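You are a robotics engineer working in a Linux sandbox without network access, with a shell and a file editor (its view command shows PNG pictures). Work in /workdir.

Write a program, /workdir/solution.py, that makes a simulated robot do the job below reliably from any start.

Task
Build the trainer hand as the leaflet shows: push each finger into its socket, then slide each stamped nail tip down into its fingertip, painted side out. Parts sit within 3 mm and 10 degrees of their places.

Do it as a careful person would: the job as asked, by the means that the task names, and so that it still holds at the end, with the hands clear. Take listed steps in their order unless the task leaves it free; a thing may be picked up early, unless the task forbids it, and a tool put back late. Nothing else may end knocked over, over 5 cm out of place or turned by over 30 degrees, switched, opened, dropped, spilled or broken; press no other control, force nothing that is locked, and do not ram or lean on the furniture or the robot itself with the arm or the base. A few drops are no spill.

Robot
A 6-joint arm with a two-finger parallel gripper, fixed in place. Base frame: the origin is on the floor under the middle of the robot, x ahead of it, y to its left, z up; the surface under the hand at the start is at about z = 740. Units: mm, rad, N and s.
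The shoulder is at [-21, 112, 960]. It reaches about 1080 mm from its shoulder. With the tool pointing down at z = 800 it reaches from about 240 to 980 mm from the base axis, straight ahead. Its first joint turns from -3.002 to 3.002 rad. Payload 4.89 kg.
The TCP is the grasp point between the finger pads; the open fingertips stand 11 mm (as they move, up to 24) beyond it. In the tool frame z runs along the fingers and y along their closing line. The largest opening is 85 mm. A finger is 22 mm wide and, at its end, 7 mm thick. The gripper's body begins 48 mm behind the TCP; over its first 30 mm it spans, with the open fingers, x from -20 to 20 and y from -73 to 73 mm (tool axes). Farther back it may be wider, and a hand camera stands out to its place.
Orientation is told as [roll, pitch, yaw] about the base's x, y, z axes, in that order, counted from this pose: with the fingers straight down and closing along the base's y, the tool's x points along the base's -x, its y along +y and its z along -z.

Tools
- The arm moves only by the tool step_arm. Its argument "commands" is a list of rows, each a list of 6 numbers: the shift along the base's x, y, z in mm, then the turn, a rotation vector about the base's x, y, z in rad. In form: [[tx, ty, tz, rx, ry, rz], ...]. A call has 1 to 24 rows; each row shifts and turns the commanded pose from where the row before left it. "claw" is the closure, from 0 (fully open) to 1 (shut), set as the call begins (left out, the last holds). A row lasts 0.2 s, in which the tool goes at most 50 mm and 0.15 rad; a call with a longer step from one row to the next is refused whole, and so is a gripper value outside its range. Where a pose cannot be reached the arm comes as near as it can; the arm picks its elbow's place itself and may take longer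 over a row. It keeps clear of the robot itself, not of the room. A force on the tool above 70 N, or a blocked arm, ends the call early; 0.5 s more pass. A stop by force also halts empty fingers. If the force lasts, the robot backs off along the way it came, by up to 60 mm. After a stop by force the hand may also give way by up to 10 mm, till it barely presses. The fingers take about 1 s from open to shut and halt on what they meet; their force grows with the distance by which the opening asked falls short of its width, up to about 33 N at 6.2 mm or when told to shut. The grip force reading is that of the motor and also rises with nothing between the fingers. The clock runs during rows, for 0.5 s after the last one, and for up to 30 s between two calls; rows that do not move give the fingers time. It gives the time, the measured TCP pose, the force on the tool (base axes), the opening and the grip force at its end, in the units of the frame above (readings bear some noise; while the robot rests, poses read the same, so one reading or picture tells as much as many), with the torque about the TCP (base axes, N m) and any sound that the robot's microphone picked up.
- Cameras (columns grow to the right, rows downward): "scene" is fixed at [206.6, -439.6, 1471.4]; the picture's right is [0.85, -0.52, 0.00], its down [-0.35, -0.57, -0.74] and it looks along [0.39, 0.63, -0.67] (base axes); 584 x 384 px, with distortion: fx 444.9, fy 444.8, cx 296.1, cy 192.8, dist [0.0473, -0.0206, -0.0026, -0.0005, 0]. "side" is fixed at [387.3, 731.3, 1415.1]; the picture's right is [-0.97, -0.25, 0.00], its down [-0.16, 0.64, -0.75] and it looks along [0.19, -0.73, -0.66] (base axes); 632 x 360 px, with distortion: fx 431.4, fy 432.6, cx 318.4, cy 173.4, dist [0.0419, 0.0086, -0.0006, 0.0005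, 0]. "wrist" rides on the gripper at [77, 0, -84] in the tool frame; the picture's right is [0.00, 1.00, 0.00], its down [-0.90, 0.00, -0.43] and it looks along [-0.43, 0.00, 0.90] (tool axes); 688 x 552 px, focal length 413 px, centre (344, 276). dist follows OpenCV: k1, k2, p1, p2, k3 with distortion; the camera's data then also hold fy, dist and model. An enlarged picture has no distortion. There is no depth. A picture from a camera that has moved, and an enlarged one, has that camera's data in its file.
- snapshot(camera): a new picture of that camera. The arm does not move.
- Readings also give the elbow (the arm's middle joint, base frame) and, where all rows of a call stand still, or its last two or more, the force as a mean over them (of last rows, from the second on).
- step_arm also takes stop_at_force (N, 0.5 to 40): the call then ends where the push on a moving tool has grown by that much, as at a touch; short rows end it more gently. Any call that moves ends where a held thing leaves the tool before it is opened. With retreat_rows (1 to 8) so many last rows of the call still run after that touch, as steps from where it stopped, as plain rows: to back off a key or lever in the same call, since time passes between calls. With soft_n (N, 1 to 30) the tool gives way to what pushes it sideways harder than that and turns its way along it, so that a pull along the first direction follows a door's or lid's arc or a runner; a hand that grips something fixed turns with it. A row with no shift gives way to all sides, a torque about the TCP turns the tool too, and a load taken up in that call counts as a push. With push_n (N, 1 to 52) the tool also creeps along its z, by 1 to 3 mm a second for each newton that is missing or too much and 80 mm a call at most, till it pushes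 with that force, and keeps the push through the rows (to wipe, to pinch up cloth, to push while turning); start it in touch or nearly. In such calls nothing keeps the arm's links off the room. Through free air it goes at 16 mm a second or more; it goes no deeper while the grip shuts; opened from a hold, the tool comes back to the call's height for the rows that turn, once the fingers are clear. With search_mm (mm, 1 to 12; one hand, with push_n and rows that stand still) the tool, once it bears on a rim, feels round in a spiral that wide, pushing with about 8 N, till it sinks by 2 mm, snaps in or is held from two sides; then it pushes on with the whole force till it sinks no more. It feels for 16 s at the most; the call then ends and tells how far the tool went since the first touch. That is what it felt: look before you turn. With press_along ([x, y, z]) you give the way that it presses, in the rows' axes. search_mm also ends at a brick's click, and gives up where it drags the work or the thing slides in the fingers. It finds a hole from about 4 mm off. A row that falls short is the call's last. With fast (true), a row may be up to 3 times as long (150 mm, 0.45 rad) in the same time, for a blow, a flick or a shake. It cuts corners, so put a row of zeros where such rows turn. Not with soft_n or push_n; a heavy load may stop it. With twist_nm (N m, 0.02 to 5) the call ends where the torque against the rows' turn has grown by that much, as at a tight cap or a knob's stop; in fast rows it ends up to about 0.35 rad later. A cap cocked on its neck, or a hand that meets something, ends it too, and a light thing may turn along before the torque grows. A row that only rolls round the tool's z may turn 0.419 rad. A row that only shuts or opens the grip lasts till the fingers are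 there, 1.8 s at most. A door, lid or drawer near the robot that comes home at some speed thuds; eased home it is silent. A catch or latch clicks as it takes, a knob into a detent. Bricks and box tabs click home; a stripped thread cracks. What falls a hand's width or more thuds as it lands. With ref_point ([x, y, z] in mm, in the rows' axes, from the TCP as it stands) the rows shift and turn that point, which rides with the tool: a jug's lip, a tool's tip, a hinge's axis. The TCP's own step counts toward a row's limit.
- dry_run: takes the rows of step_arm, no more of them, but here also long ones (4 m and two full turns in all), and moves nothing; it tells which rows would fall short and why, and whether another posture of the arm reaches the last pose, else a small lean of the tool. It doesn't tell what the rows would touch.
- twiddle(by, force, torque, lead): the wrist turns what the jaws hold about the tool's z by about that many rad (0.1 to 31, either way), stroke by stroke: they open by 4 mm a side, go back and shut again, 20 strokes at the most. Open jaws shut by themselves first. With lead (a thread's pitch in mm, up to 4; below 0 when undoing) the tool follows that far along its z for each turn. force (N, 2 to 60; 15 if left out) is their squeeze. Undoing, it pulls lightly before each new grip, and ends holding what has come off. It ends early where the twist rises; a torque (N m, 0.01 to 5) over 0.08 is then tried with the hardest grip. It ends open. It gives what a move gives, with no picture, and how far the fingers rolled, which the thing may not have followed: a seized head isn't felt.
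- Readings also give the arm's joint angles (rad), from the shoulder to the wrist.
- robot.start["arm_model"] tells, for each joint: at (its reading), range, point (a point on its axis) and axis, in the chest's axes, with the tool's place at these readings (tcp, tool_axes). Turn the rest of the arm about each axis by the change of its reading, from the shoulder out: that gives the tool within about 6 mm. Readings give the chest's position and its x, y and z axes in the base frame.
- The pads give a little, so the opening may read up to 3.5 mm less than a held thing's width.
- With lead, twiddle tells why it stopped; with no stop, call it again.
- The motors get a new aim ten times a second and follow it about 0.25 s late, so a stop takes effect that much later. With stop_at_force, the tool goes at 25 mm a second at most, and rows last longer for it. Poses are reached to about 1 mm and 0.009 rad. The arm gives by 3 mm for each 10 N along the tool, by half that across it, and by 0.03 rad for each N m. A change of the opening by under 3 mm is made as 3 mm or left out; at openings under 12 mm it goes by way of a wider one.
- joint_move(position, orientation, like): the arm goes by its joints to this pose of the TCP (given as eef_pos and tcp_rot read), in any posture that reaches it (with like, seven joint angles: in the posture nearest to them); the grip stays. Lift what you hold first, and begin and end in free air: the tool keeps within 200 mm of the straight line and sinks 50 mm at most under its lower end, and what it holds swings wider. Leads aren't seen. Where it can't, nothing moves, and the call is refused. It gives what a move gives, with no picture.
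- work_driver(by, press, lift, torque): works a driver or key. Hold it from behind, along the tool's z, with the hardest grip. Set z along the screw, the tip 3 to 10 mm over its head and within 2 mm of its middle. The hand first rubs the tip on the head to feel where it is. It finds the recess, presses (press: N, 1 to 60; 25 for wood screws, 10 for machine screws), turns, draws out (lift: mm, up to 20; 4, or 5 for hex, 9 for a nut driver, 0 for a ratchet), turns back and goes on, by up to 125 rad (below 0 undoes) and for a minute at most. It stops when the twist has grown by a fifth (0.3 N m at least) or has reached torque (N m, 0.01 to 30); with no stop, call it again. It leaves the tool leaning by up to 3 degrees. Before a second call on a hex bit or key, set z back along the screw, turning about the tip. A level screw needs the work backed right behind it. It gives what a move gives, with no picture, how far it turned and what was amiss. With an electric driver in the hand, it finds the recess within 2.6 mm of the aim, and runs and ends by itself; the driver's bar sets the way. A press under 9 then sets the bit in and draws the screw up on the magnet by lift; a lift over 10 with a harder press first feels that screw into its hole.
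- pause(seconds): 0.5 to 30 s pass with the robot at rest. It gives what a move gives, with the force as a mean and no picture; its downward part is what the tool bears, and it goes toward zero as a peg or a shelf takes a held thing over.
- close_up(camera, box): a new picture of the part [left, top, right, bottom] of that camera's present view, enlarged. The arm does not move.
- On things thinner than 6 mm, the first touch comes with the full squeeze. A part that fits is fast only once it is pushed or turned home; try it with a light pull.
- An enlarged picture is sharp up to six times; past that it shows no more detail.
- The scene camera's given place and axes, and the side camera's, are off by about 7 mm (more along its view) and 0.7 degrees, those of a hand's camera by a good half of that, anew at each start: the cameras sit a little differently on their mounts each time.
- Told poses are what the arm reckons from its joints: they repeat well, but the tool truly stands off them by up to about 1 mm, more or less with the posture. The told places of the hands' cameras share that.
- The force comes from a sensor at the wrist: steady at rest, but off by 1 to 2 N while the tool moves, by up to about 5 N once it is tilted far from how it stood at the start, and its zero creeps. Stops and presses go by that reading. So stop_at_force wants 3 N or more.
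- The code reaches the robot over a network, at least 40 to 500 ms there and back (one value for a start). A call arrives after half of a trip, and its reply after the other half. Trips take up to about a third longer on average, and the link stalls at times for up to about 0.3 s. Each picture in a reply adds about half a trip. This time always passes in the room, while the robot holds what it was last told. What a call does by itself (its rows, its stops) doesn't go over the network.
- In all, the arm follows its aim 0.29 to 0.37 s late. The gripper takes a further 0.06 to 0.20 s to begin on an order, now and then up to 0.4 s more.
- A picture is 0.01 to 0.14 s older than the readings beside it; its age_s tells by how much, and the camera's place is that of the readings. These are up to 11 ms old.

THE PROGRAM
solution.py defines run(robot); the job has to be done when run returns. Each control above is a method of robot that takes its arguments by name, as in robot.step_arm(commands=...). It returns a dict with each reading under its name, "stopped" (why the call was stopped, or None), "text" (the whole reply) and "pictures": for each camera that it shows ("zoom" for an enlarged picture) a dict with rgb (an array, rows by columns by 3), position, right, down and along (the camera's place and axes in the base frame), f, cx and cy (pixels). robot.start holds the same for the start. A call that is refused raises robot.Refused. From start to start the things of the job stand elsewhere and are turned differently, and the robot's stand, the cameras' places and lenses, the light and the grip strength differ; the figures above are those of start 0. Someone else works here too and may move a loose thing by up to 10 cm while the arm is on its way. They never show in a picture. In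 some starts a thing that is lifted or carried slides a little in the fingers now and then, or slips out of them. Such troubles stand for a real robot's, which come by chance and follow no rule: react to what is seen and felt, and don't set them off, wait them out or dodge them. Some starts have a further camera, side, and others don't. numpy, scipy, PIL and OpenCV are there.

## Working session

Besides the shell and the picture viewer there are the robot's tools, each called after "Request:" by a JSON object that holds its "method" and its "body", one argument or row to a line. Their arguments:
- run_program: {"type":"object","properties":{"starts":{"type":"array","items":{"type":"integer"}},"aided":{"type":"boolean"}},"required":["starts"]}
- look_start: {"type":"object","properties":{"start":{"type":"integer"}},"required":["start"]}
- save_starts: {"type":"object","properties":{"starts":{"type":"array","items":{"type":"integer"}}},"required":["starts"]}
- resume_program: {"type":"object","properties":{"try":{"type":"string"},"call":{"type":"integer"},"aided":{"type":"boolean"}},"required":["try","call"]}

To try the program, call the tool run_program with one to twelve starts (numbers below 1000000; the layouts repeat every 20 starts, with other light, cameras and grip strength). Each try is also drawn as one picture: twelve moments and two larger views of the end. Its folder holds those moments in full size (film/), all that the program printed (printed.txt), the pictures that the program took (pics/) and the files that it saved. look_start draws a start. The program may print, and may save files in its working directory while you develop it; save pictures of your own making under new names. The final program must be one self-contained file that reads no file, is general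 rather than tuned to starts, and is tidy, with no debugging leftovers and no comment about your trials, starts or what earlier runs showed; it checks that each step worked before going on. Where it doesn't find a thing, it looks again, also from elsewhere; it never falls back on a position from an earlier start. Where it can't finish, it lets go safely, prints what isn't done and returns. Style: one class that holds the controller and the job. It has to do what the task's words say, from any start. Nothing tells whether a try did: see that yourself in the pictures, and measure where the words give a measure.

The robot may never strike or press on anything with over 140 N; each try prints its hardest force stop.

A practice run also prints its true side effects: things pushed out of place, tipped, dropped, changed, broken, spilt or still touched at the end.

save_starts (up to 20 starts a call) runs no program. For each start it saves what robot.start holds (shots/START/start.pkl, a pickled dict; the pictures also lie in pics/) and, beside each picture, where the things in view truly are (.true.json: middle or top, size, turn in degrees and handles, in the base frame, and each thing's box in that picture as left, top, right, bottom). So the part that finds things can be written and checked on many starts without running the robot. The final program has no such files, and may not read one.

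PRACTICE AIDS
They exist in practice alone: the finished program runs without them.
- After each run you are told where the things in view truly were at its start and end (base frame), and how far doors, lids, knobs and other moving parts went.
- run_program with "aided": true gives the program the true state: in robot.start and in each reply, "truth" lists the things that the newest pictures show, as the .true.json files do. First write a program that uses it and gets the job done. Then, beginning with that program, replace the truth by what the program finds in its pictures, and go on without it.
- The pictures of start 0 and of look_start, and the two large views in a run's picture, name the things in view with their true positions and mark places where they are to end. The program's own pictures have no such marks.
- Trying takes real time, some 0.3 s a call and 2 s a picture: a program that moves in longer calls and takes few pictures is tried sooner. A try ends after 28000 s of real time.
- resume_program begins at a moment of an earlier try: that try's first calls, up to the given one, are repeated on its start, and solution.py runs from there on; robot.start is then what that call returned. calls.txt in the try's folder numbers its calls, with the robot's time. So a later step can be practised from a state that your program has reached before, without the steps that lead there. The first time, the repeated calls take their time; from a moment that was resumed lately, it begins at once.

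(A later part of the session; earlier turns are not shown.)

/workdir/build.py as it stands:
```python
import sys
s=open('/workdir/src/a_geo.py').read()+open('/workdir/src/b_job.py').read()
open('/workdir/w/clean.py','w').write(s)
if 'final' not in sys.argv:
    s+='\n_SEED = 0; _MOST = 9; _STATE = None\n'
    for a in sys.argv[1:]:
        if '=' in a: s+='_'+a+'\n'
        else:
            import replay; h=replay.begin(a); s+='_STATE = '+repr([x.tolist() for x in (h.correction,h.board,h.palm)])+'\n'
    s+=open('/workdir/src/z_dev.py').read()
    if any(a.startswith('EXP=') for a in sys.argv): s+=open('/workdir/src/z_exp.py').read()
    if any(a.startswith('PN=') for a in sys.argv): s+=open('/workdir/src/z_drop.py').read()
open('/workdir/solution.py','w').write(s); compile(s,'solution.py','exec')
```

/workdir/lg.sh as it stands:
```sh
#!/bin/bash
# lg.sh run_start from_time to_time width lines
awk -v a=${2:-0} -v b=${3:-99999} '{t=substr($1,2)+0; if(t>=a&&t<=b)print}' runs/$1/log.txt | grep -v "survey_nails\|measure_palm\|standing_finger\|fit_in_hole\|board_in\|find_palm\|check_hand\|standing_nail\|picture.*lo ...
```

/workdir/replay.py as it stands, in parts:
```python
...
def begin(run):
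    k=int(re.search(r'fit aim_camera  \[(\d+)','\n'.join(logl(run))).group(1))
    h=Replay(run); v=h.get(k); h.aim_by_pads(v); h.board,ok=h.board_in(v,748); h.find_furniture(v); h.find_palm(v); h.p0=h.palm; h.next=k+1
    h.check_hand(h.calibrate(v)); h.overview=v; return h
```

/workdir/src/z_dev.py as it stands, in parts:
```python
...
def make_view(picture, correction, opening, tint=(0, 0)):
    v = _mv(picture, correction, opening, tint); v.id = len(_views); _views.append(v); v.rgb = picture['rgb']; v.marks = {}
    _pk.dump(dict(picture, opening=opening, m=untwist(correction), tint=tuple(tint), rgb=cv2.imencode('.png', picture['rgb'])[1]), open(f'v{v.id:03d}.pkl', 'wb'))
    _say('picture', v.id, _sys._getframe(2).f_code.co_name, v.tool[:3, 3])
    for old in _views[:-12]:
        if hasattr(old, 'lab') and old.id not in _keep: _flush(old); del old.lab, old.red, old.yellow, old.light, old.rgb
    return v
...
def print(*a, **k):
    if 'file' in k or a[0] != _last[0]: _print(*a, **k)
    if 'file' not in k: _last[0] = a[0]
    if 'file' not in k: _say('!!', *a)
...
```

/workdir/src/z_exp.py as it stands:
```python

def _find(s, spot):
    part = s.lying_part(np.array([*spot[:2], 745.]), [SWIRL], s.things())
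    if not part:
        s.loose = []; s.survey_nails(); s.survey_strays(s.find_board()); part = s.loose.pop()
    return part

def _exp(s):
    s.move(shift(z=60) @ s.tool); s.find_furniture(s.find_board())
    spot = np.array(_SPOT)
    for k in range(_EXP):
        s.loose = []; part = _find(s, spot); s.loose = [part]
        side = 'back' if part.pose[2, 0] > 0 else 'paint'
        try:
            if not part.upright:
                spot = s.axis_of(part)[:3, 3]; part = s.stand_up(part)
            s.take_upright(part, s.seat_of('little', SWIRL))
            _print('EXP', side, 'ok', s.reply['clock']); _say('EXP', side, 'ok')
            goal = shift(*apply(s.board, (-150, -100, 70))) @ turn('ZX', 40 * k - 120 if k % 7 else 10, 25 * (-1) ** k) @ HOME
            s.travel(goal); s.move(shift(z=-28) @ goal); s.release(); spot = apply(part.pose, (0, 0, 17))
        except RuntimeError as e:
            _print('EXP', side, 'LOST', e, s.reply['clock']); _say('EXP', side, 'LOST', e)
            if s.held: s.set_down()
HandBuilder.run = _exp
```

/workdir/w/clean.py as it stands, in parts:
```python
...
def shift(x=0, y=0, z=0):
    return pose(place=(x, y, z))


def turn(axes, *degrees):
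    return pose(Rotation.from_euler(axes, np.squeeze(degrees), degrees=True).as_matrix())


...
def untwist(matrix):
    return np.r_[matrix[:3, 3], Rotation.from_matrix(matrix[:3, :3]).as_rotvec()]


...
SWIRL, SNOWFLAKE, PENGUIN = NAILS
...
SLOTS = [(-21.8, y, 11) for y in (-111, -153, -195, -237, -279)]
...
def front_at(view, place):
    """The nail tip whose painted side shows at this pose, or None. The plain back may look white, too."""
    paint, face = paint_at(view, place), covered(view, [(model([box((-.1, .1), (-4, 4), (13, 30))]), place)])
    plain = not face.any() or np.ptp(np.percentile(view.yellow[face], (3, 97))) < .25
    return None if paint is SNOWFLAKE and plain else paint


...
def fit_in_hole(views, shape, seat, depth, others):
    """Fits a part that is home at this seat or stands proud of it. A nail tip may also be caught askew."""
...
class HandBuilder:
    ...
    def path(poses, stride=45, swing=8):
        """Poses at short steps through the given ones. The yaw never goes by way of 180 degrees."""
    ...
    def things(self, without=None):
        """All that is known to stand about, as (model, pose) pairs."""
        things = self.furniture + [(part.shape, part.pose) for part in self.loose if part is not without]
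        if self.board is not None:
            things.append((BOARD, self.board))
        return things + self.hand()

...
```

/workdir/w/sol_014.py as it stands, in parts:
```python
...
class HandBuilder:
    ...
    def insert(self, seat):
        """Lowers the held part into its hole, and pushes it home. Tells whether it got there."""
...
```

```bash
cd /workdir; cut -c1-200 runs/044_start52010/log.txt | head -60; tail -32 runs/044_start52010/calls.txt | awk '{printf "%s:%s:%s ", $1,$2,substr($4,1,4)} END{print ""}'; cat replay.py
```

```text
[452] picture 0 look [ 597.55   50.3  1153.55]
[452]    best aim_by_pads  [-0.79 -1.61  0.4 ] 0.79
[452]    fit board_in  [0] [-0.2  -0.08  2.6   0.01] 0.79 993
[457] picture 1 look [597.48  43.24 963.58]
[464] picture 2 look [597.19 107.58 964.  ]
[473] picture 3 look [ 652.22   73.   1028.69]
[473]    fit calibrate  [1, 2, 3] [ 0.24  0.23  0.54 -0.15] 0.32 -174
[476] picture 4 calibrate [ 652.14   73.08 1028.77]
[476]    fit aim_camera  [0, 1, 2, 3, 4] [ 0.43 -0.06 -0.07 -0.03 -0.13  0.17 -0.02 -0.12  0.1  -0.18] 0.53 2
[476]    fit aim_camera  [0, 1, 2, 3, 4] [ 0.03 -0.01 -0.03 -0.01 -0.01  0.02 -0.01 -0.02  0.04 -0.03] 0.53 10
[476] !! Setback: the wrist camera cannot be calibrated
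[485] picture 5 look [ 574.14   80.27 1153.5 ]
[485]    best aim_by_pads  [-0.84 -1.55  0.81] 0.77
[485]    fit board_in  [5] [-0.01  0.05  2.4  -0.01] 0.76 908
[490] picture 6 look [597.72  42.88 963.56]
[497] picture 7 look [597.5  107.68 963.08]
[507] picture 8 look [ 651.74   73.6  1028.17]
[507]    fit calibrate  [6, 7, 8] [ 0.79  0.11  0.76 -0.07] 0.33 -151
[510] picture 9 calibrate [ 651.74   73.67 1028.17]
[510]    fit aim_camera  [5, 6, 7, 8, 9] [ 0.41 -0.01 -0.16 -0.01 -0.12  0.15 -0.03 -0.1   0.12 -0.16] 0.52 -2
[510]    fit aim_camera  [5, 6, 7, 8, 9] [ 0.03 -0.02 -0.07 -0.01 -0.02  0.04 -0.01 -0.03  0.08 -0.05] 0.52 -2
[510] !! Setback: the wrist camera cannot be calibrated
[519] picture 10 look [ 574.6    80.66 1153.81]
[519]    best aim_by_pads  [-0.84 -1.62  0.85] 0.78
[519]    fit board_in  [10] [ 0.    0.12  2.44 -0.02] 0.75 891
[524] picture 11 look [597.24  43.23 963.48]
[531] picture 12 look [598.2  107.62 963.25]
[540] picture 13 look [ 651.65   73.85 1027.64]
[540]    fit calibrate  [11, 12, 13] [1.12 0.14 1.19 0.14] 0.33 -156
[543] picture 14 calibrate [ 651.65   73.83 1027.64]
[543]    fit aim_camera  [10, 11, 12, 13, 14] [ 0.47  0.06 -0.24  0.02 -0.15  0.17 -0.03 -0.12  0.08 -0.2 ] 0.52 16
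[543]    fit aim_camera  [10, 11, 12, 13, 14] [-0.02 -0.02 -0.08 -0.01 -0.01  0.03 -0.01 -0.02  0.07 -0.03] 0.52 9
[543] !! Setback: the wrist camera cannot be calibrated
[548] !! Setback: the arm did not get there (None)
[551] !! Setback: the arm did not get there (None)
[555] !! Setback: the arm did not get there (None)
[558] !! Setback: the arm did not get there (None)
[561] !! Setback: the arm did not get there (None)
[562] !! Not done: the medium finger (index)
[562] !! Not done: the thumb (thumb)
[562] !! Not done: the long finger (middle)
[562] !! Not done: the medium finger (ring)
[562] !! Not done: the little finger (little)
[562] !! Not done: the blue swirl nail tip (index)
[562] !! Not done: the teal penguin nail tip (thumb)
[562] !! Not done: the blue swirl nail tip (middle)
[562] !! Not done: the white snowflake nail tip (ring)
[562] !! Not done: the blue swirl nail tip (little)
260:510.1:clos 261:512.1:step 262:517.6:step 263:518.9:step 264:519.0:snap 265:523.9:step 266:524.0:clos 267:529.6:step 268:530.8:step 269:530.9:clos 270:536.5:step 271:540.0:step 272:540.1:clos 273:542.2:step 274:543.2:step 275:543.3:clos 276:545.3:step 277:547.0:step 278:548.2:step 279:549.3:step 280:550.2:step 281:551.3:step 282:552.5:step 283:553.6:step 284:554.7:step 285:555.8:step 286:556.8:step 287:557.9:step 288:559.1:step 289:560.0:step 290:561.1:step 291:562.5:step 
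import sys,re; sys.path.insert(0,'/workdir'); sys.path.insert(0,'/workdir/w')
from clean import *
import pickle,glob,time,os
np.set_printoptions(precision=2,suppress=True,linewidth=190)
def pk(run,k):
    p=pickle.load(open(f'/workdir/runs/{run}/v{k:03d}.pkl','rb')); p['rgb']=cv2.imdecode(p['rgb'],1); return p
class R:
    Refused=KeyError; start=pickle.load(open('/workdir/shots/0/start.pkl','rb'))
class Replay(HandBuilder):
    def __init__(s,run): super().__init__(R()); s.run_=run; s.next=0; s.views=[]
    def get(s,k):
        p=pk(s.run_,k); v=make_view(p,s.correction,p['opening'],s.tint); v.rgb=p['rgb']; s.tool=v.tool; s.opening=p['opening']; s.views.append(v); return v
    def picture(s,*a,**k): s.next+=1; return s.get(s.next-1)
    look=picture
    def move(s,*a,**k): pass
    travel=set_jaws=ease=move
def logl(run): return open(f'/workdir/runs/{run}/log.txt').read().split('\n')
def begin(run):
    k=int(re.search(r'fit aim_camera  \[(\d+)','\n'.join(logl(run))).group(1))
    h=Replay(run); v=h.get(k); h.aim_by_pads(v); h.board,ok=h.board_in(v,748); h.find_furniture(v); h.find_palm(v); h.p0=h.palm; h.next=k+1
    h.check_hand(h.calibrate(v)); h.overview=v; return h
```

View /workdir/runs/044_start52010/film.png

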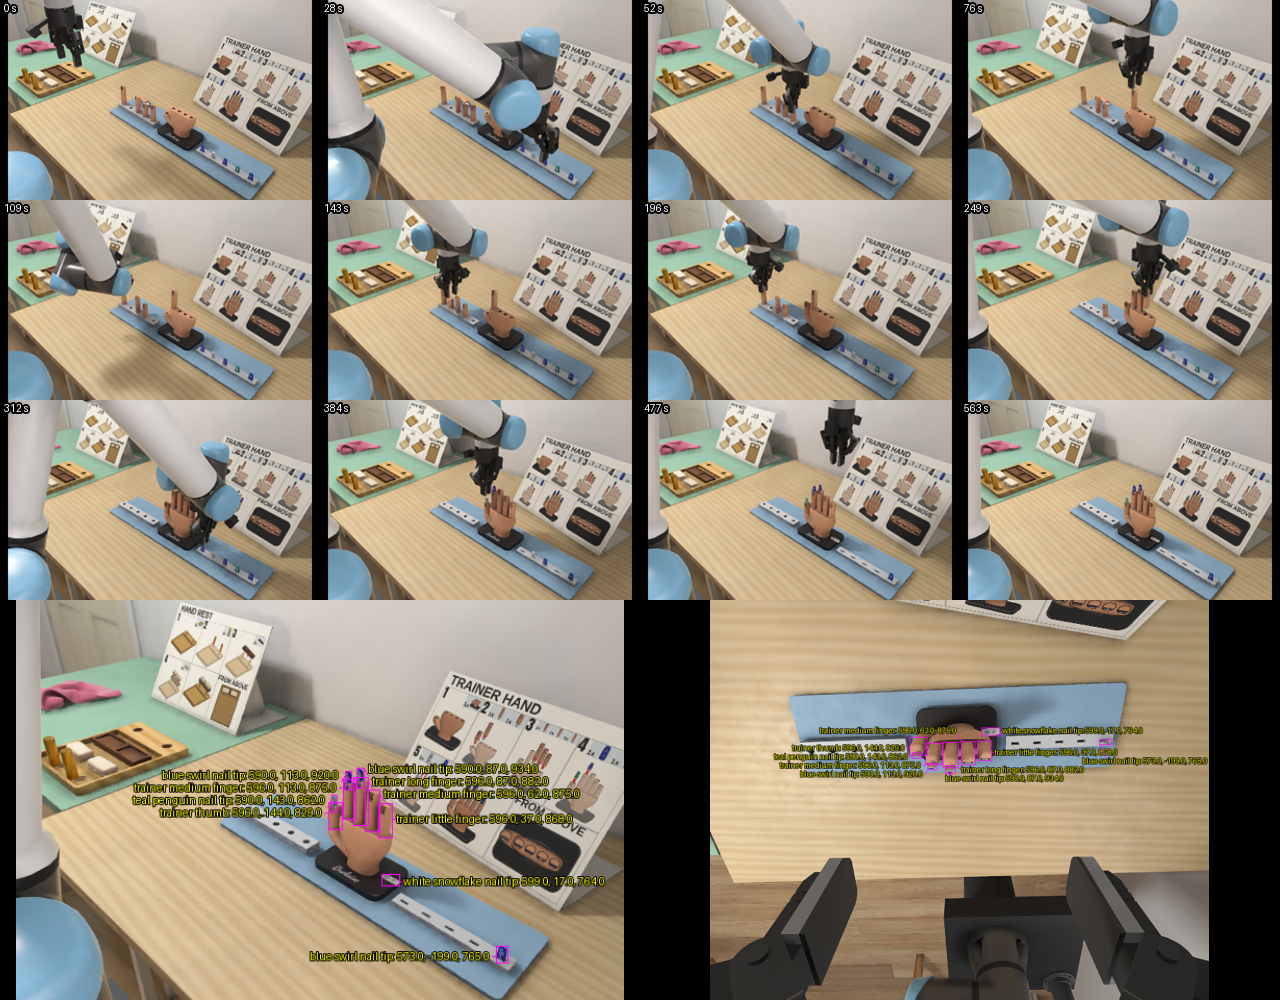

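```bash
cd /workdir; python build.py 043_start52010 SEED=8 MOST=0; tail -c 300 solution.py >/dev/null; grep -n "^_STATE\|^_SEED" solution.py | cut -c1-100
```

```text
1592:_SEED = 0; _MOST = 9; _STATE = None
1593:_STATE = [[[0.9999864290447674, -0.0049058762701271385, -0.0017533123842983118, -0.439227093333
1594:_SEED=8
```

Request:
{"method": "resume_program", "body": {
  "try": "040_start52010",
  "call": 231
}}

```text
start 52010: the program ran to its end; ended at 484 s after 17 calls; force stops 0; side effects: none; picture: runs/045_start52010/film.png
truly, at the start (base frame, mm): trainer long finger middle [575.0, 364.0, 798.0], turned -76.0 degrees; trainer thumb middle [655.0, 324.0, 758.0], turned 160.0 degrees; trainer medium finger middle [575.0, 280.0, 791.0], turned -112.0 degrees; trainer little finger middle [575.0, 238.0, 784.0], turned -82.0 degrees; trainer medium finger middle [575.0, 196.0, 791.0], turned -65.0 degrees; blue swirl nail tip middle [573.0, -31.0, 765.0], turned -90.0 degrees; white snowflake nail tip middle [573.0, -73.0, 765.0], turned -90.0 degrees; blue swirl nail tip middle [573.0, -115.0, 765.0], turned -90.0 degrees; teal penguin nail tip middle [573.0, -157.0, 765.0], turned -90.0 degrees; blue swirl nail tip middle [573.0, -199.0, 765.0], turned -90.0 degrees; trainer palm middle [595.0, 81.0, 798.0], turned -90.0 degrees; blue parts board middle [595.0, 80.0, 752.0], turned -90.0 degrees
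truly, at the end (base frame, mm): trainer long finger middle [596.0, 87.0, 882.0], turned -90.0 degrees; trainer thumb middle [596.0, 144.0, 829.0], turned -90.0 degrees; trainer medium finger middle [596.0, 62.0, 875.0], turned -90.0 degrees; trainer little finger middle [596.0, 37.0, 868.0], turned -90.0 degrees; trainer medium finger middle [596.0, 113.0, 875.0], turned -90.0 degrees; blue swirl nail tip middle [590.0, 113.0, 920.0], turned -90.0 degrees; white snowflake nail tip middle [599.0, 17.0, 764.0], turned 1.0 degrees; blue swirl nail tip middle [590.0, 87.0, 934.0], turned -90.0 degrees; teal penguin nail tip middle [590.0, 144.0, 862.0], turned -90.0 degrees; blue swirl nail tip middle [573.0, -199.0, 765.0], turned -90.0 degrees; trainer palm middle [595.0, 81.0, 798.0], turned -90.0 degrees; blue parts board middle [595.0, 80.0, 752.0], turned -90.0 degrees; trainer hand leaflet middle [876.0, -26.0, 873.0], turned -101.0 degrees
clock 483.6 real 65 cpu 14 pictures 6
```

```bash
cd /workdir; ./lg.sh 045_start52010 0 999 330 30; ls runs/045_start52010
```

```text
[468]    best lying_part white snowflake nail tip [600.72  -0.01 763.2 ] 0.85
[468]    fit lying_part white snowflake nail tip [3, 4] [-0.   -0.   -0.   -0.    0.01] 0.85 68
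[468] survey [596.88  79.27 748.33] -0.0 [597.22  74.78 748.19] 0.1 [('white ', [4.0, -62.0, 15.0], 91, 0, -1.0)] missing []
[468] sweep [616.66   9.33 783.7 ] [ 0.    0.64 -0.77] [-1.  0.  0.] [-84.77   0.     0.  ]
[484] EASE STOP [616.79   9.4  860.29] [ 0.    0.64 -0.77] [ 0.   -0.77 -0.64] 0.0 [0.8, 0.0, -0.5] [0.02, 0.06, 0.09] [-0.492, 0.428, 0.0, 1.883, 1.932, 0.969, -2.183] room 2.26615038544323
[484] picture 5 _step1 [616.72   9.29 859.92]
calls.txt
film
film.png
log.txt
o000.jpg
o001.jpg
o002.jpg
o003.jpg
o004.jpg
o005.jpg
pics
printed.txt
solution.py
stop484_scene.png
stop484_side.png
v000.pkl
v001.pkl
v002.pkl
v003.pkl
v004.pkl
v005.pkl
```

```bash
cd /workdir; python - <<'E'
import cv2,numpy as np
a=cv2.imread('runs/045_start52010/stop484_scene.png'); b=cv2.imread('runs/045_start52010/stop484_side.png'); c=cv2.imread('runs/045_start52010/o005.jpg')
print(a.shape,b.shape)
f=lambda i:cv2.resize(i,None,fx=700/i.shape[0],fy=700/i.shape[0],interpolation=cv2.INTER_CUBIC)
top=np.hstack([f(a),f(c)]); bot=f(b); bot=np.pad(bot,((0,0),(0,top.shape[1]-bot.shape[1]),(0,0)))
cv2.imwrite('w/m.png',np.vstack([top,bot]))
E
```

```text
(384, 584, 3) (360, 632, 3)
```

View /workdir/w/m.png

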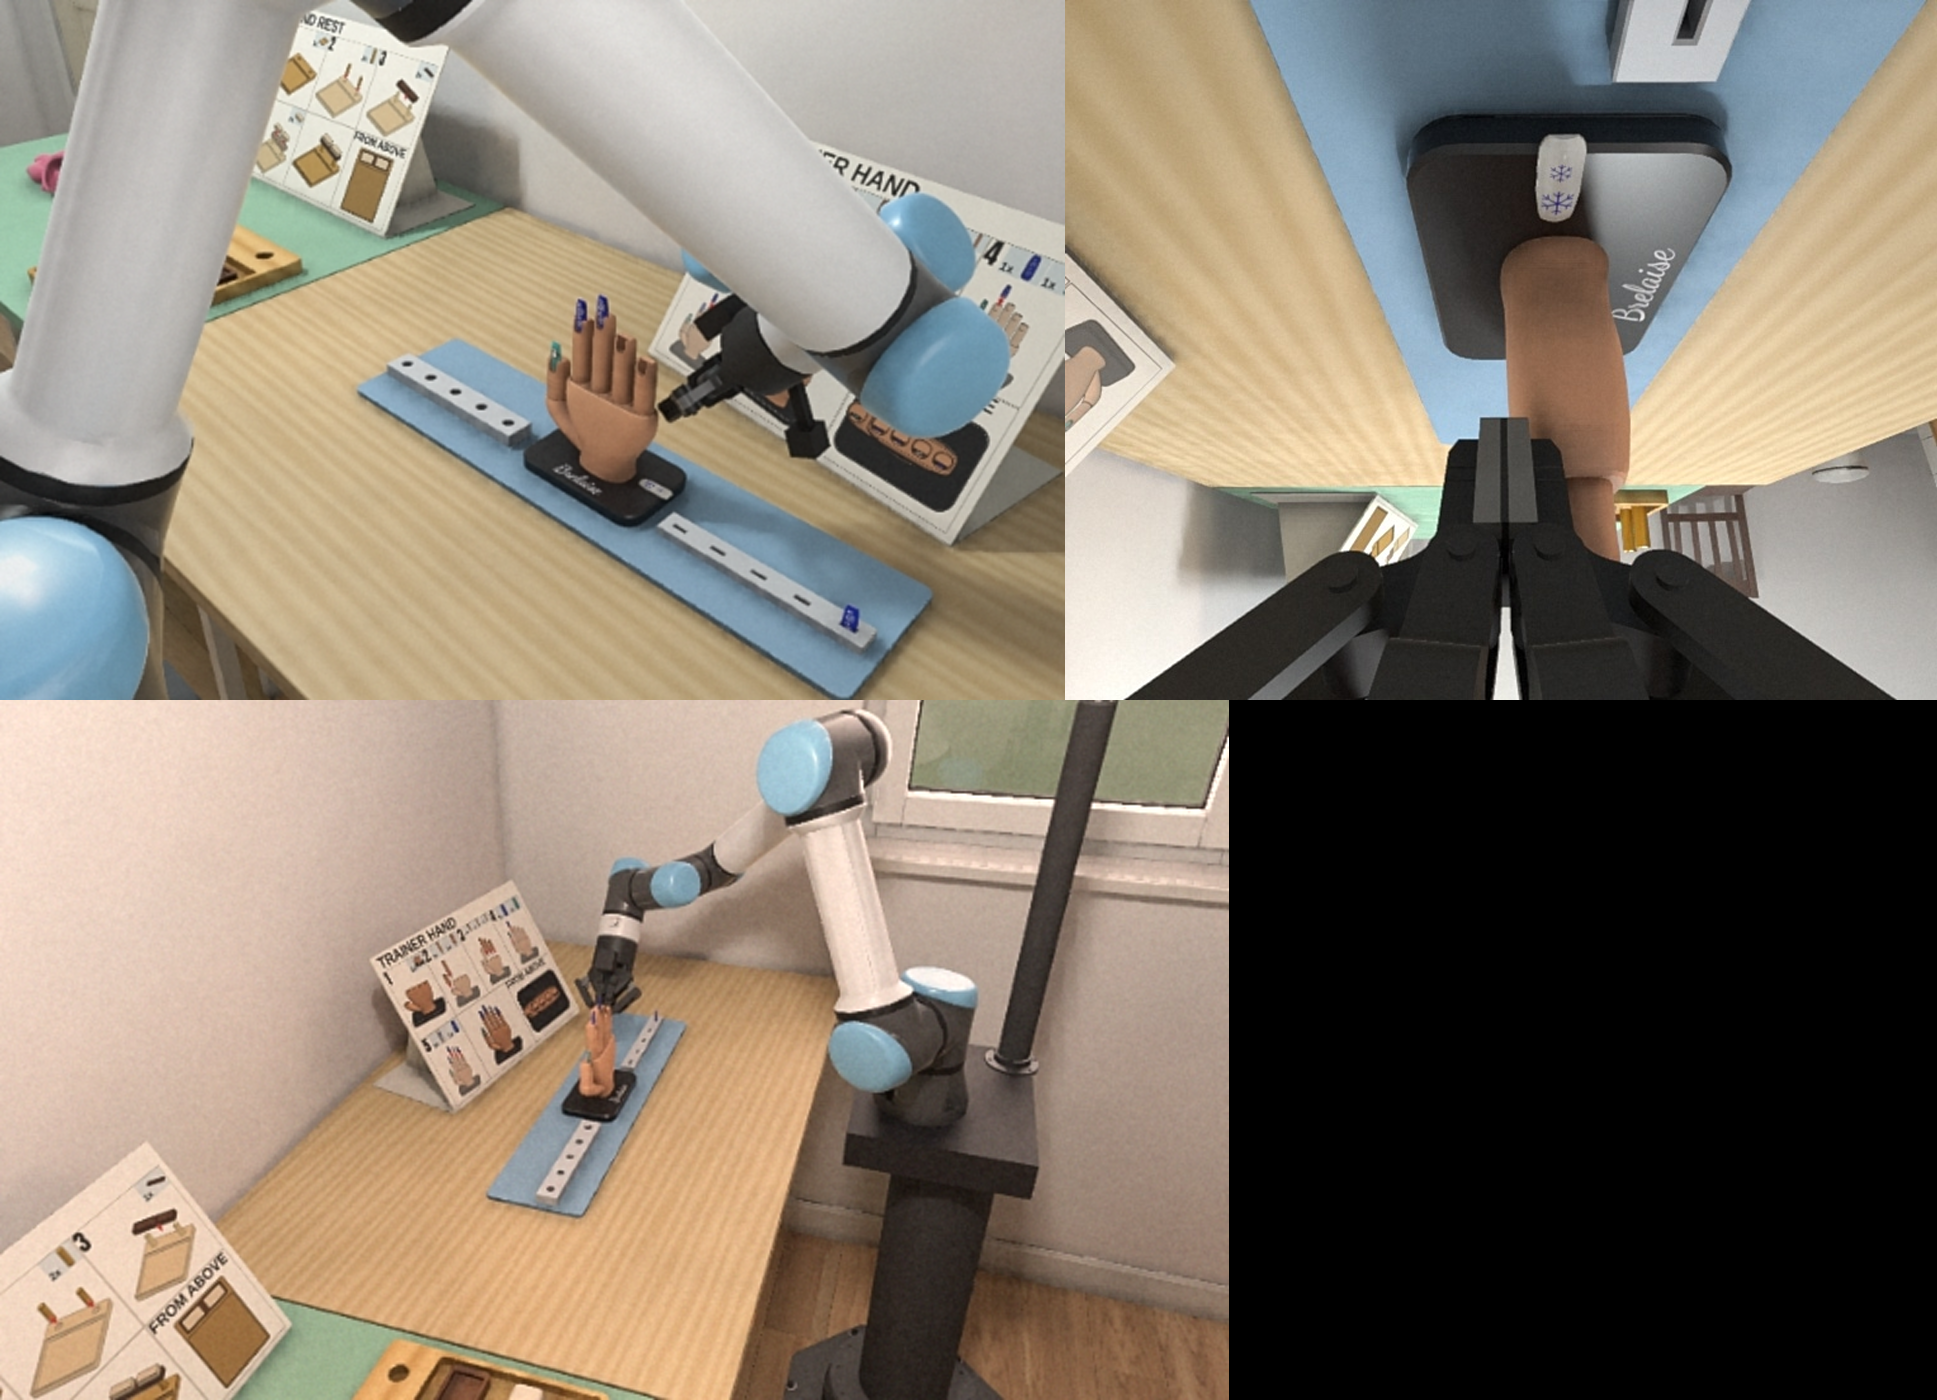

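```bash
cd /workdir; cat runs/040_start730019/printed.txt; tail -n +190 runs/040_start730019/calls.txt | awk '{printf "%s:%d:%s ", $1,$2,substr($4,1,2)} END{print ""}'; ls runs/040_start730019/pics | grep png | tail -70 | tr '\n' ' '
```

```text
Setback: the teal penguin nail tip slipped out of the jaws
Setback: there is no room to take the teal penguin nail tip
Setback: the teal penguin nail tip is not where it was put
Setback: there is no room to stand the teal penguin nail tip up
Setback: the teal penguin nail tip does not stand in the rack
Setback: no teal penguin nail tip is to be seen
Setback: no teal penguin nail tip is to be seen
Setback: no teal penguin nail tip is to be seen
Not done: the teal penguin nail tip (thumb)
190:379:st 191:379:cl 192:382:st 193:383:st 194:384:st 195:385:st 196:390:st 197:392:st 198:393:st 199:394:st 200:396:st 201:396:cl 202:402:st 203:403:st 204:411:st 205:411:cl 206:413:st 207:415:st 208:417:st 209:418:st 210:419:st 211:421:st 212:422:st 213:426:st 214:427:sn 215:429:st 216:429:cl 217:434:st 218:434:cl 219:439:st 220:439:cl 221:442:st 222:442:cl 223:446:st 224:449:st 225:449:sn 226:452:st 227:452:cl 228:457:st 229:457:cl 230:462:st 231:462:cl 232:464:st 233:464:cl 234:466:dr 235:468:st 236:473:st 237:477:st 238:480:st 239:483:st 240:485:st 241:487:st 242:487:cl 243:490:st 244:493:st 245:493:sn 246:496:st 247:496:cl 248:501:st 249:501:cl 250:505:st 251:506:cl 252:508:st 253:508:cl 254:509:dr 255:509:dr 256:511:st 257:516:st 258:516:cl 259:517:st 260:522:st 261:524:st 262:526:st 263:528:st 264:529:st 265:533:st 266:535:st 267:540:st 268:541:st 269:542:st 270:543:st 271:548:st 272:548:cl 273:550:st 274:550:cl 275:551:dr 276:554:st 277:556:st 278:557:sn 279:559:st 280:559:cl 281:564:st 282:564:cl 283:569:st 284:569:cl 285:571:st 286:572:cl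 287:572:dr 288:575:st 289:579:st 290:580:cl 291:581:st 292:586:st 293:588:st 294:589:st 295:590:st 296:591:st 297:594:st 298:595:cl 299:597:st 300:599:st 301:600:st 302:601:st 303:604:st 304:605:st 305:606:st 306:607:st 307:610:st 308:610:cl 309:613:st 310:616:st 311:616:sn 312:618:st 313:618:cl 314:624:st 315:624:cl 316:629:st 317:629:sn 318:633:st 319:633:sn 320:636:st 321:636:sn 322:640:st 323:640:sn 324:644:st 325:644:sn 326:647:st 327:647:sn 328:650:st 329:651:sn 330:656:st 331:656:sn 332:658:st 333:661:st 334:661:sn 335:663:st 336:664:cl 337:669:st 338:669:cl 339:674:st 340:674:sn 341:678:st 342:678:sn 343:681:st 344:682:sn 345:685:st 346:685:sn 347:688:st 348:689:cl 349:692:st 350:692:sn 351:695:st 352:696:sn 353:699:st 354:699:sn 355:704:st 356:704:sn 357:706:st 358:709:st 359:709:sn 360:712:st 361:712:cl 362:717:st 363:718:cl 364:723:st 365:723:sn 366:726:st 367:727:sn 368:730:st 369:730:sn 370:733:st 371:734:sn 372:738:st 373:738:sn 374:741:st 375:741:sn 376:744:st 377:744:sn 378:749:st 379:749:sn 380:751:st 381:754:st 382:755:sn 383:757:st 384:757:cl 385:762:st 386:762:cl 387:767:st 388:767:sn 389:771:st 390:771:sn 391:775:st 392:775:sn 393:778:st 394:778:sn 395:782:st 396:782:sn 397:785:st 398:786:sn 399:789:st 400:789:sn 401:794:st 402:794:sn 403:798:st 404:809:st 405:809:cl 406:811:st 407:813:st 408:815:st 409:816:st 410:817:st 411:820:st 412:820:cl 413:823:st 414:824:st 415:825:st 416:827:st 417:831:st 418:833:st 419:835:st 420:836:st 421:837:st 422:837:cl 423:839:st 424:848:st 425:848:cl 426:849:st 427:852:st 428:853:st 429:854:st 430:856:st 431:859:st 432:860:st 433:861:cl 434:863:st 435:865:st 436:866:st 437:867:st 438:872:st 439:874:st 440:875:st 441:876:st 442:878:st 443:878:cl 444:881:st 445:889:st 446:889:cl 447:891:st 448:893:st 449:894:st 450:895:st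 451:897:st 452:900:st 453:902:st 454:902:cl 455:904:st 456:906:st 457:907:st 458:908:st 459:912:st 460:915:st 461:918:st 462:919:st 463:920:st 464:922:st 465:922:cl 466:926:st 467:926:cl 468:929:st 
289_zoom.png 291_zoom.png 293_zoom.png 295_zoom.png 300_zoom.png 316_zoom.png 318_zoom.png 322_wrist.png 324_zoom.png 326_zoom.png 328_zoom.png 330_zoom.png 335_zoom.png 343_zoom.png 353_zoom.png 357_wrist.png 359_zoom.png 361_zoom.png 363_wrist.png 365_wrist.png 367_wrist.png 369_wrist.png 372_wrist.png 374_wrist.png 376_wrist.png 378_wrist.png 381_wrist.png 383_zoom.png 385_zoom.png 387_wrist.png 389_wrist.png 392_wrist.png 394_wrist.png 396_zoom.png 398_wrist.png 400_wrist.png 402_wrist.png 404_wrist.png 407_wrist.png 409_zoom.png 412_zoom.png 414_wrist.png 416_wrist.png 418_wrist.png 420_wrist.png 422_wrist.png 424_wrist.png 426_wrist.png 428_wrist.png 431_wrist.png 434_zoom.png 436_zoom.png 438_wrist.png 440_wrist.png 442_wrist.png 444_wrist.png 446_wrist.png 448_wrist.png 450_wrist.png 452_wrist.png 456_zoom.png 463_zoom.png 473_zoom.png 477_zoom.png 485_zoom.png 495_zoom.png 498_zoom.png 507_zoom.png 518_zoom.png 520_zoom.png 
```

View /workdir/runs/040_start730019/film.png

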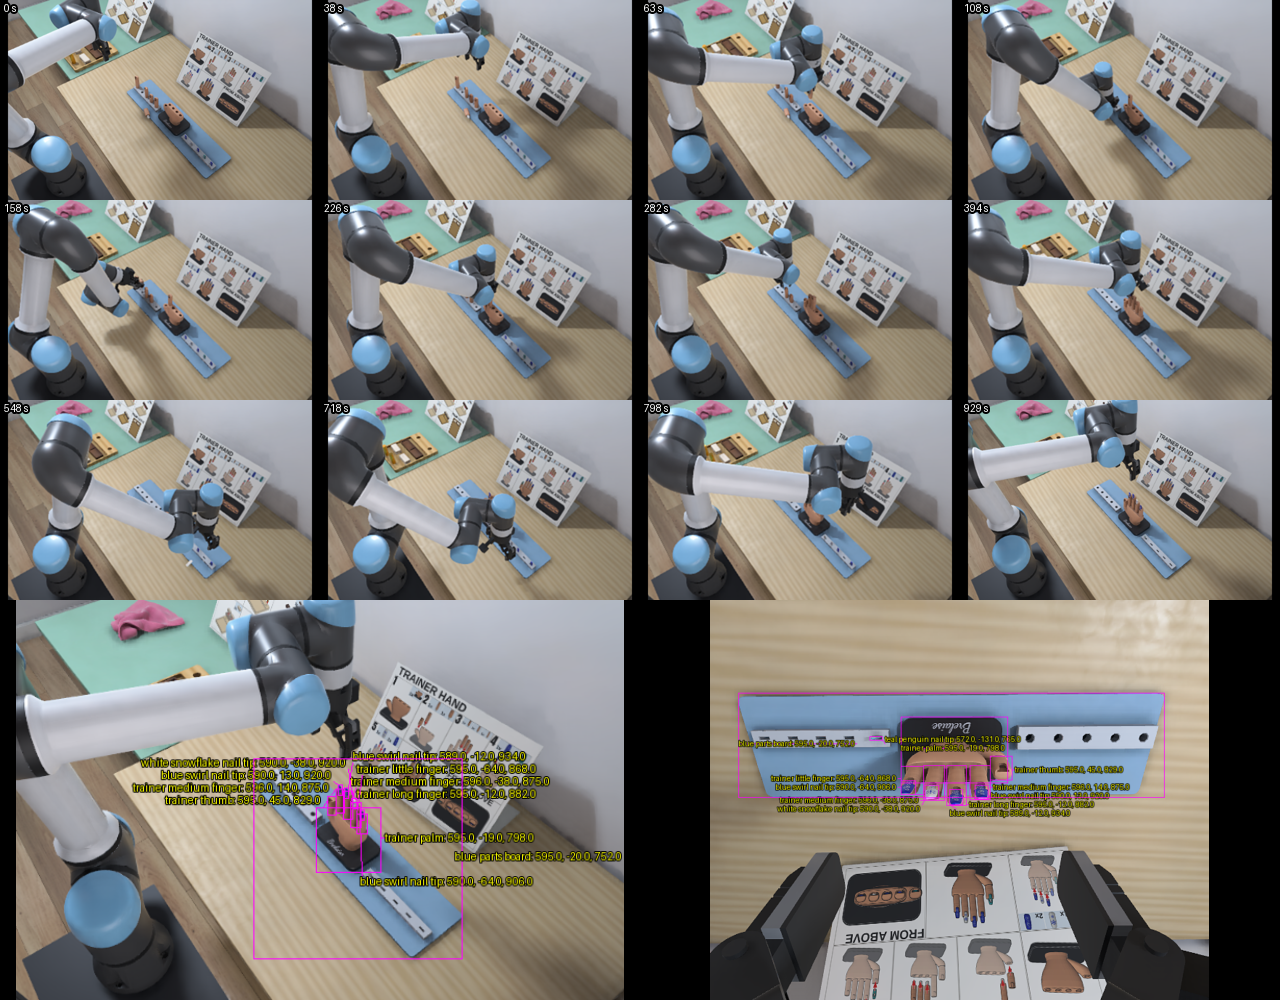

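```bash
cd /workdir; ls runs/040_start730019/pics | grep png | sed -n 38,62p | tr '\n' ' '; python - <<'E'
import cv2,numpy as np,glob
P='runs/040_start730019/pics/'
fs=sorted(glob.glob(P+'*_zoom.png'))
ns=[f for f in fs if 235<int(f.split('/')[-1][:3])<362]
print([f.split('/')[-1][:3] for f in ns])
ims=[]
for f in ns:
    i=cv2.resize(cv2.imread(f),(344,276)); cv2.putText(i,f.split('/')[-1][:3],(5,20),0,.7,(0,0,255),2); ims.append(i)
while len(ims)%5: ims.append(ims[0]*0)
cv2.imwrite('w/m.png',np.vstack([np.hstack(ims[k:k+5]) for k in range(0,len(ims),5)]))
E
```

```text
219_zoom.png 228_zoom.png 239_zoom.png 243_zoom.png 253_wrist.png 255_zoom.png 257_zoom.png 260_zoom.png 262_zoom.png 265_wrist.png 267_zoom.png 269_zoom.png 271_zoom.png 274_zoom.png 283_zoom.png 287_wrist.png 289_zoom.png 291_zoom.png 293_zoom.png 295_zoom.png 300_zoom.png 316_zoom.png 318_zoom.png 322_wrist.png 324_zoom.png ['239', '243', '255', '257', '260', '262', '267', '269', '271', '274', '283', '289', '291', '293', '295', '300', '316', '318', '324', '326', '328', '330', '335', '343', '353', '359', '361']
```

View /workdir/w/m.png

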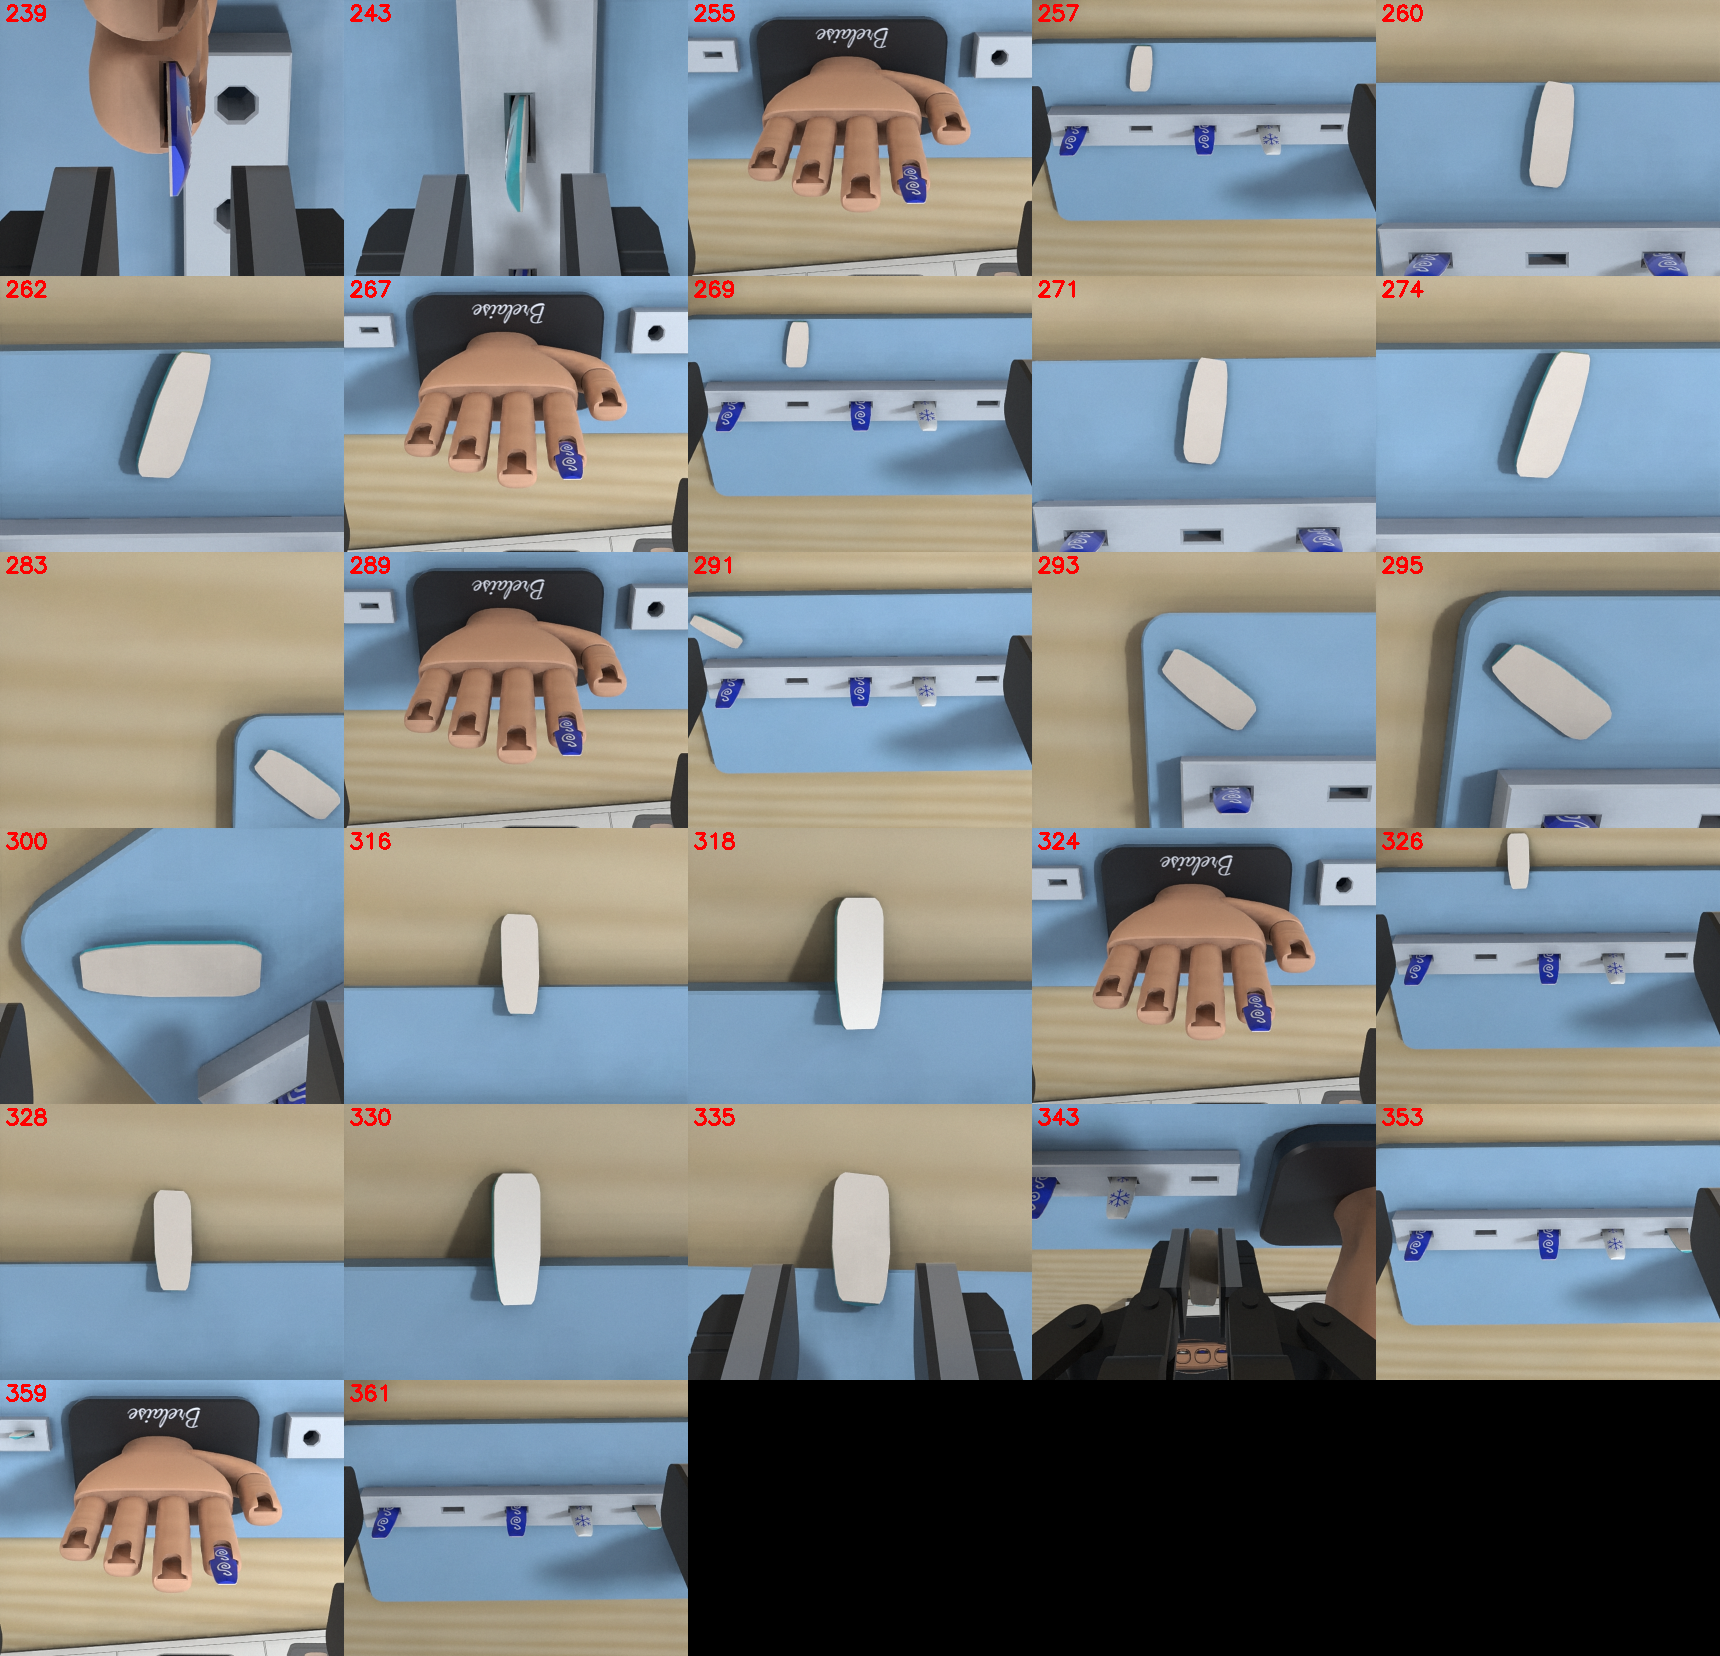

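```bash
cd /workdir; cat runs/040_start730019/pics/361_zoom.json; cat > w/t40.py <<'E'
import sys,json; sys.path.insert(0,'/workdir')
from replay import *
from PIL import Image
def load(run,name,h,opening=85):
    j=json.load(open(f'/workdir/runs/{run}/pics/{name}.json')); j['rgb']=np.array(Image.open(f'/workdir/runs/{run}/pics/{name}.png').convert('RGB'))
    v=make_view(j,h.correction,opening,h.tint); v.rgb=j['rgb']; return v
if __name__=='__main__':
    h=begin('043_start730019'); print(h.board[:3,3])
    for name in ('353_zoom','361_zoom','385_zoom','257_zoom'):
        v=load('040_start730019',name,h)
        for slot in SLOTS:
            seat=h.board@shift(*slot[:2])
            out=[]
            for s in (seat, seat@turn('z',180)):
                f=fit_in_hole([v],SWIRL,s,11,h.things()); d=untwist(inv(s)@f.pose)*[1,1,1,57,57,57]
                out+=[round(f.match,2),round(f.support),d.round(1),getattr(front_at(v,f.pose),'name','')[:5]]
            print(name,slot[1],*out)
E
python w/t40.py
```

```text
{"position": [382.4, -213.9, 977.9], "right": [0.0033, 1.0, 0.0007], "down": [0.9029, -0.0032, 0.43], "along": [0.43, -0.0008, -0.9029], "f": 842.7, "cx": 359.8, "cy": 25.1, "age_s": 0.037}[594.61 -20.63 748.2 ]
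353_zoom -111 0.24 -5 [-0.1  0.6 -1.4 -0.7 -0.3 -0.1]  0.53 2 [ 0.1  0.1 -2.7  0.4  1.3 -0.2] 
353_zoom -153 0.63 8 [ 0.1 -0.3 -0.4 -0.2  0.8 -0.2] white 0.56 5 [ 0.   0.5  2.3 -0.5  0.4 -0.4] white
353_zoom -195 0.89 19 [ 0.1 -0.2 -1.3  0.2  1.   0.1] blue  0.83 17 [-0.1  0.2  0.1 -0.1 -0.8  0.3] blue 
353_zoom -237 0.07 -16 [-0.  -0.1 -1.3  0.  -0.  -0.1]  0.15 -13 [-0.  -0.3 -1.4  0.2 -0.  -0.1] 
353_zoom -279 0.89 20 [-0.1 -0.3 -0.7  0.   0.3  2.8] blue  0.83 18 [ 0.1 -0.5  1.5  0.8  0.4  3.4] blue 
361_zoom -111 0.27 -5 [-0.1  0.7 -1.4 -1.  -0.4  0.2]  0.57 4 [ 0.2  0.1 -2.1  0.6  1.9 -0.4] 
361_zoom -153 0.6 7 [ 0.1 -0.  -0.4 -0.1  0.7  0.1] white 0.52 3 [-0.1  0.3  0.9 -0.1 -0.7  0.1] white
361_zoom -195 0.87 18 [ 0.1  0.  -1.3  0.1  1.   0.1] blue  0.81 17 [-0.2 -0.1 -0.4 -0.1 -1.4 -0. ] blue 
361_zoom -237 0.07 -16 [ 0.   0.1 -1.3 -0.1  0.   0. ]  0.12 -14 [-0.  -0.5 -1.3  0.6 -0.1 -0.1] 
361_zoom -279 0.89 20 [ 0.1 -0.  -1.2  0.2  0.7  2.8] blue  0.81 17 [ 0.  -0.8  1.4  0.9  0.4  3.2] blue 
385_zoom -111 0.22 -6 [-0.1  0.5 -1.3 -0.5 -0.2 -0.1]  0.53 2 [ 0.2  0.1 -2.7  0.2  1.3  0.3] 
385_zoom -153 0.62 7 [ 0.1 -0.4 -0.5 -0.2  0.7 -0.3] white 0.55 4 [ 0.1  0.6  2.2 -0.5  0.5 -0.3] white
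385_zoom -195 0.88 19 [-0.  -0.2 -1.   0.2  0.3  0.3] blue  0.82 17 [-0.1  0.2 -0.1 -0.1 -0.7  0.2] blue 
385_zoom -237 0.09 -15 [-0.  -0.1 -1.3  0.2 -0.1 -0. ]  0.13 -13 [-0.  -0.3 -1.3  0.3 -0.1 -0.1] 
385_zoom -279 0.89 20 [ 0.  -0.3 -1.2  0.2  0.7  2.9] blue  0.84 19 [ 0.  -0.5  1.3  0.8  0.5  4. ] blue 
257_zoom -111 0.12 -10 [-0.   0.1 -0.  -0.1 -0.   0.1]  0.16 -9 [-0.   0.2 -1.3 -0.2 -0.1  0.1] 
257_zoom -153 0.61 7 [ 0.1  0.  -0.9 -0.3  0.4 -0.1] white 0.55 5 [-0.1  0.2  0.5  0.  -0.4 -0. ] white
257_zoom -195 0.87 18 [-0.1  0.1 -1.3  0.   0.   0.3] blue  0.82 17 [-0.  -0.1 -0.4 -0.1 -0.5  0.3] blue 
257_zoom -237 0.08 -16 [ 0.   0.2 -1.3 -0.2  0.   0. ]  0.14 -13 [-0.  -0.6 -1.3  0.6 -0.1 -0.2] 
257_zoom -279 0.89 20 [ 0.   0.  -1.5  0.4  0.2  2.6] blue  0.8 17 [ 0.  -0.7  1.1  0.8  0.7  3.1] blue 
```

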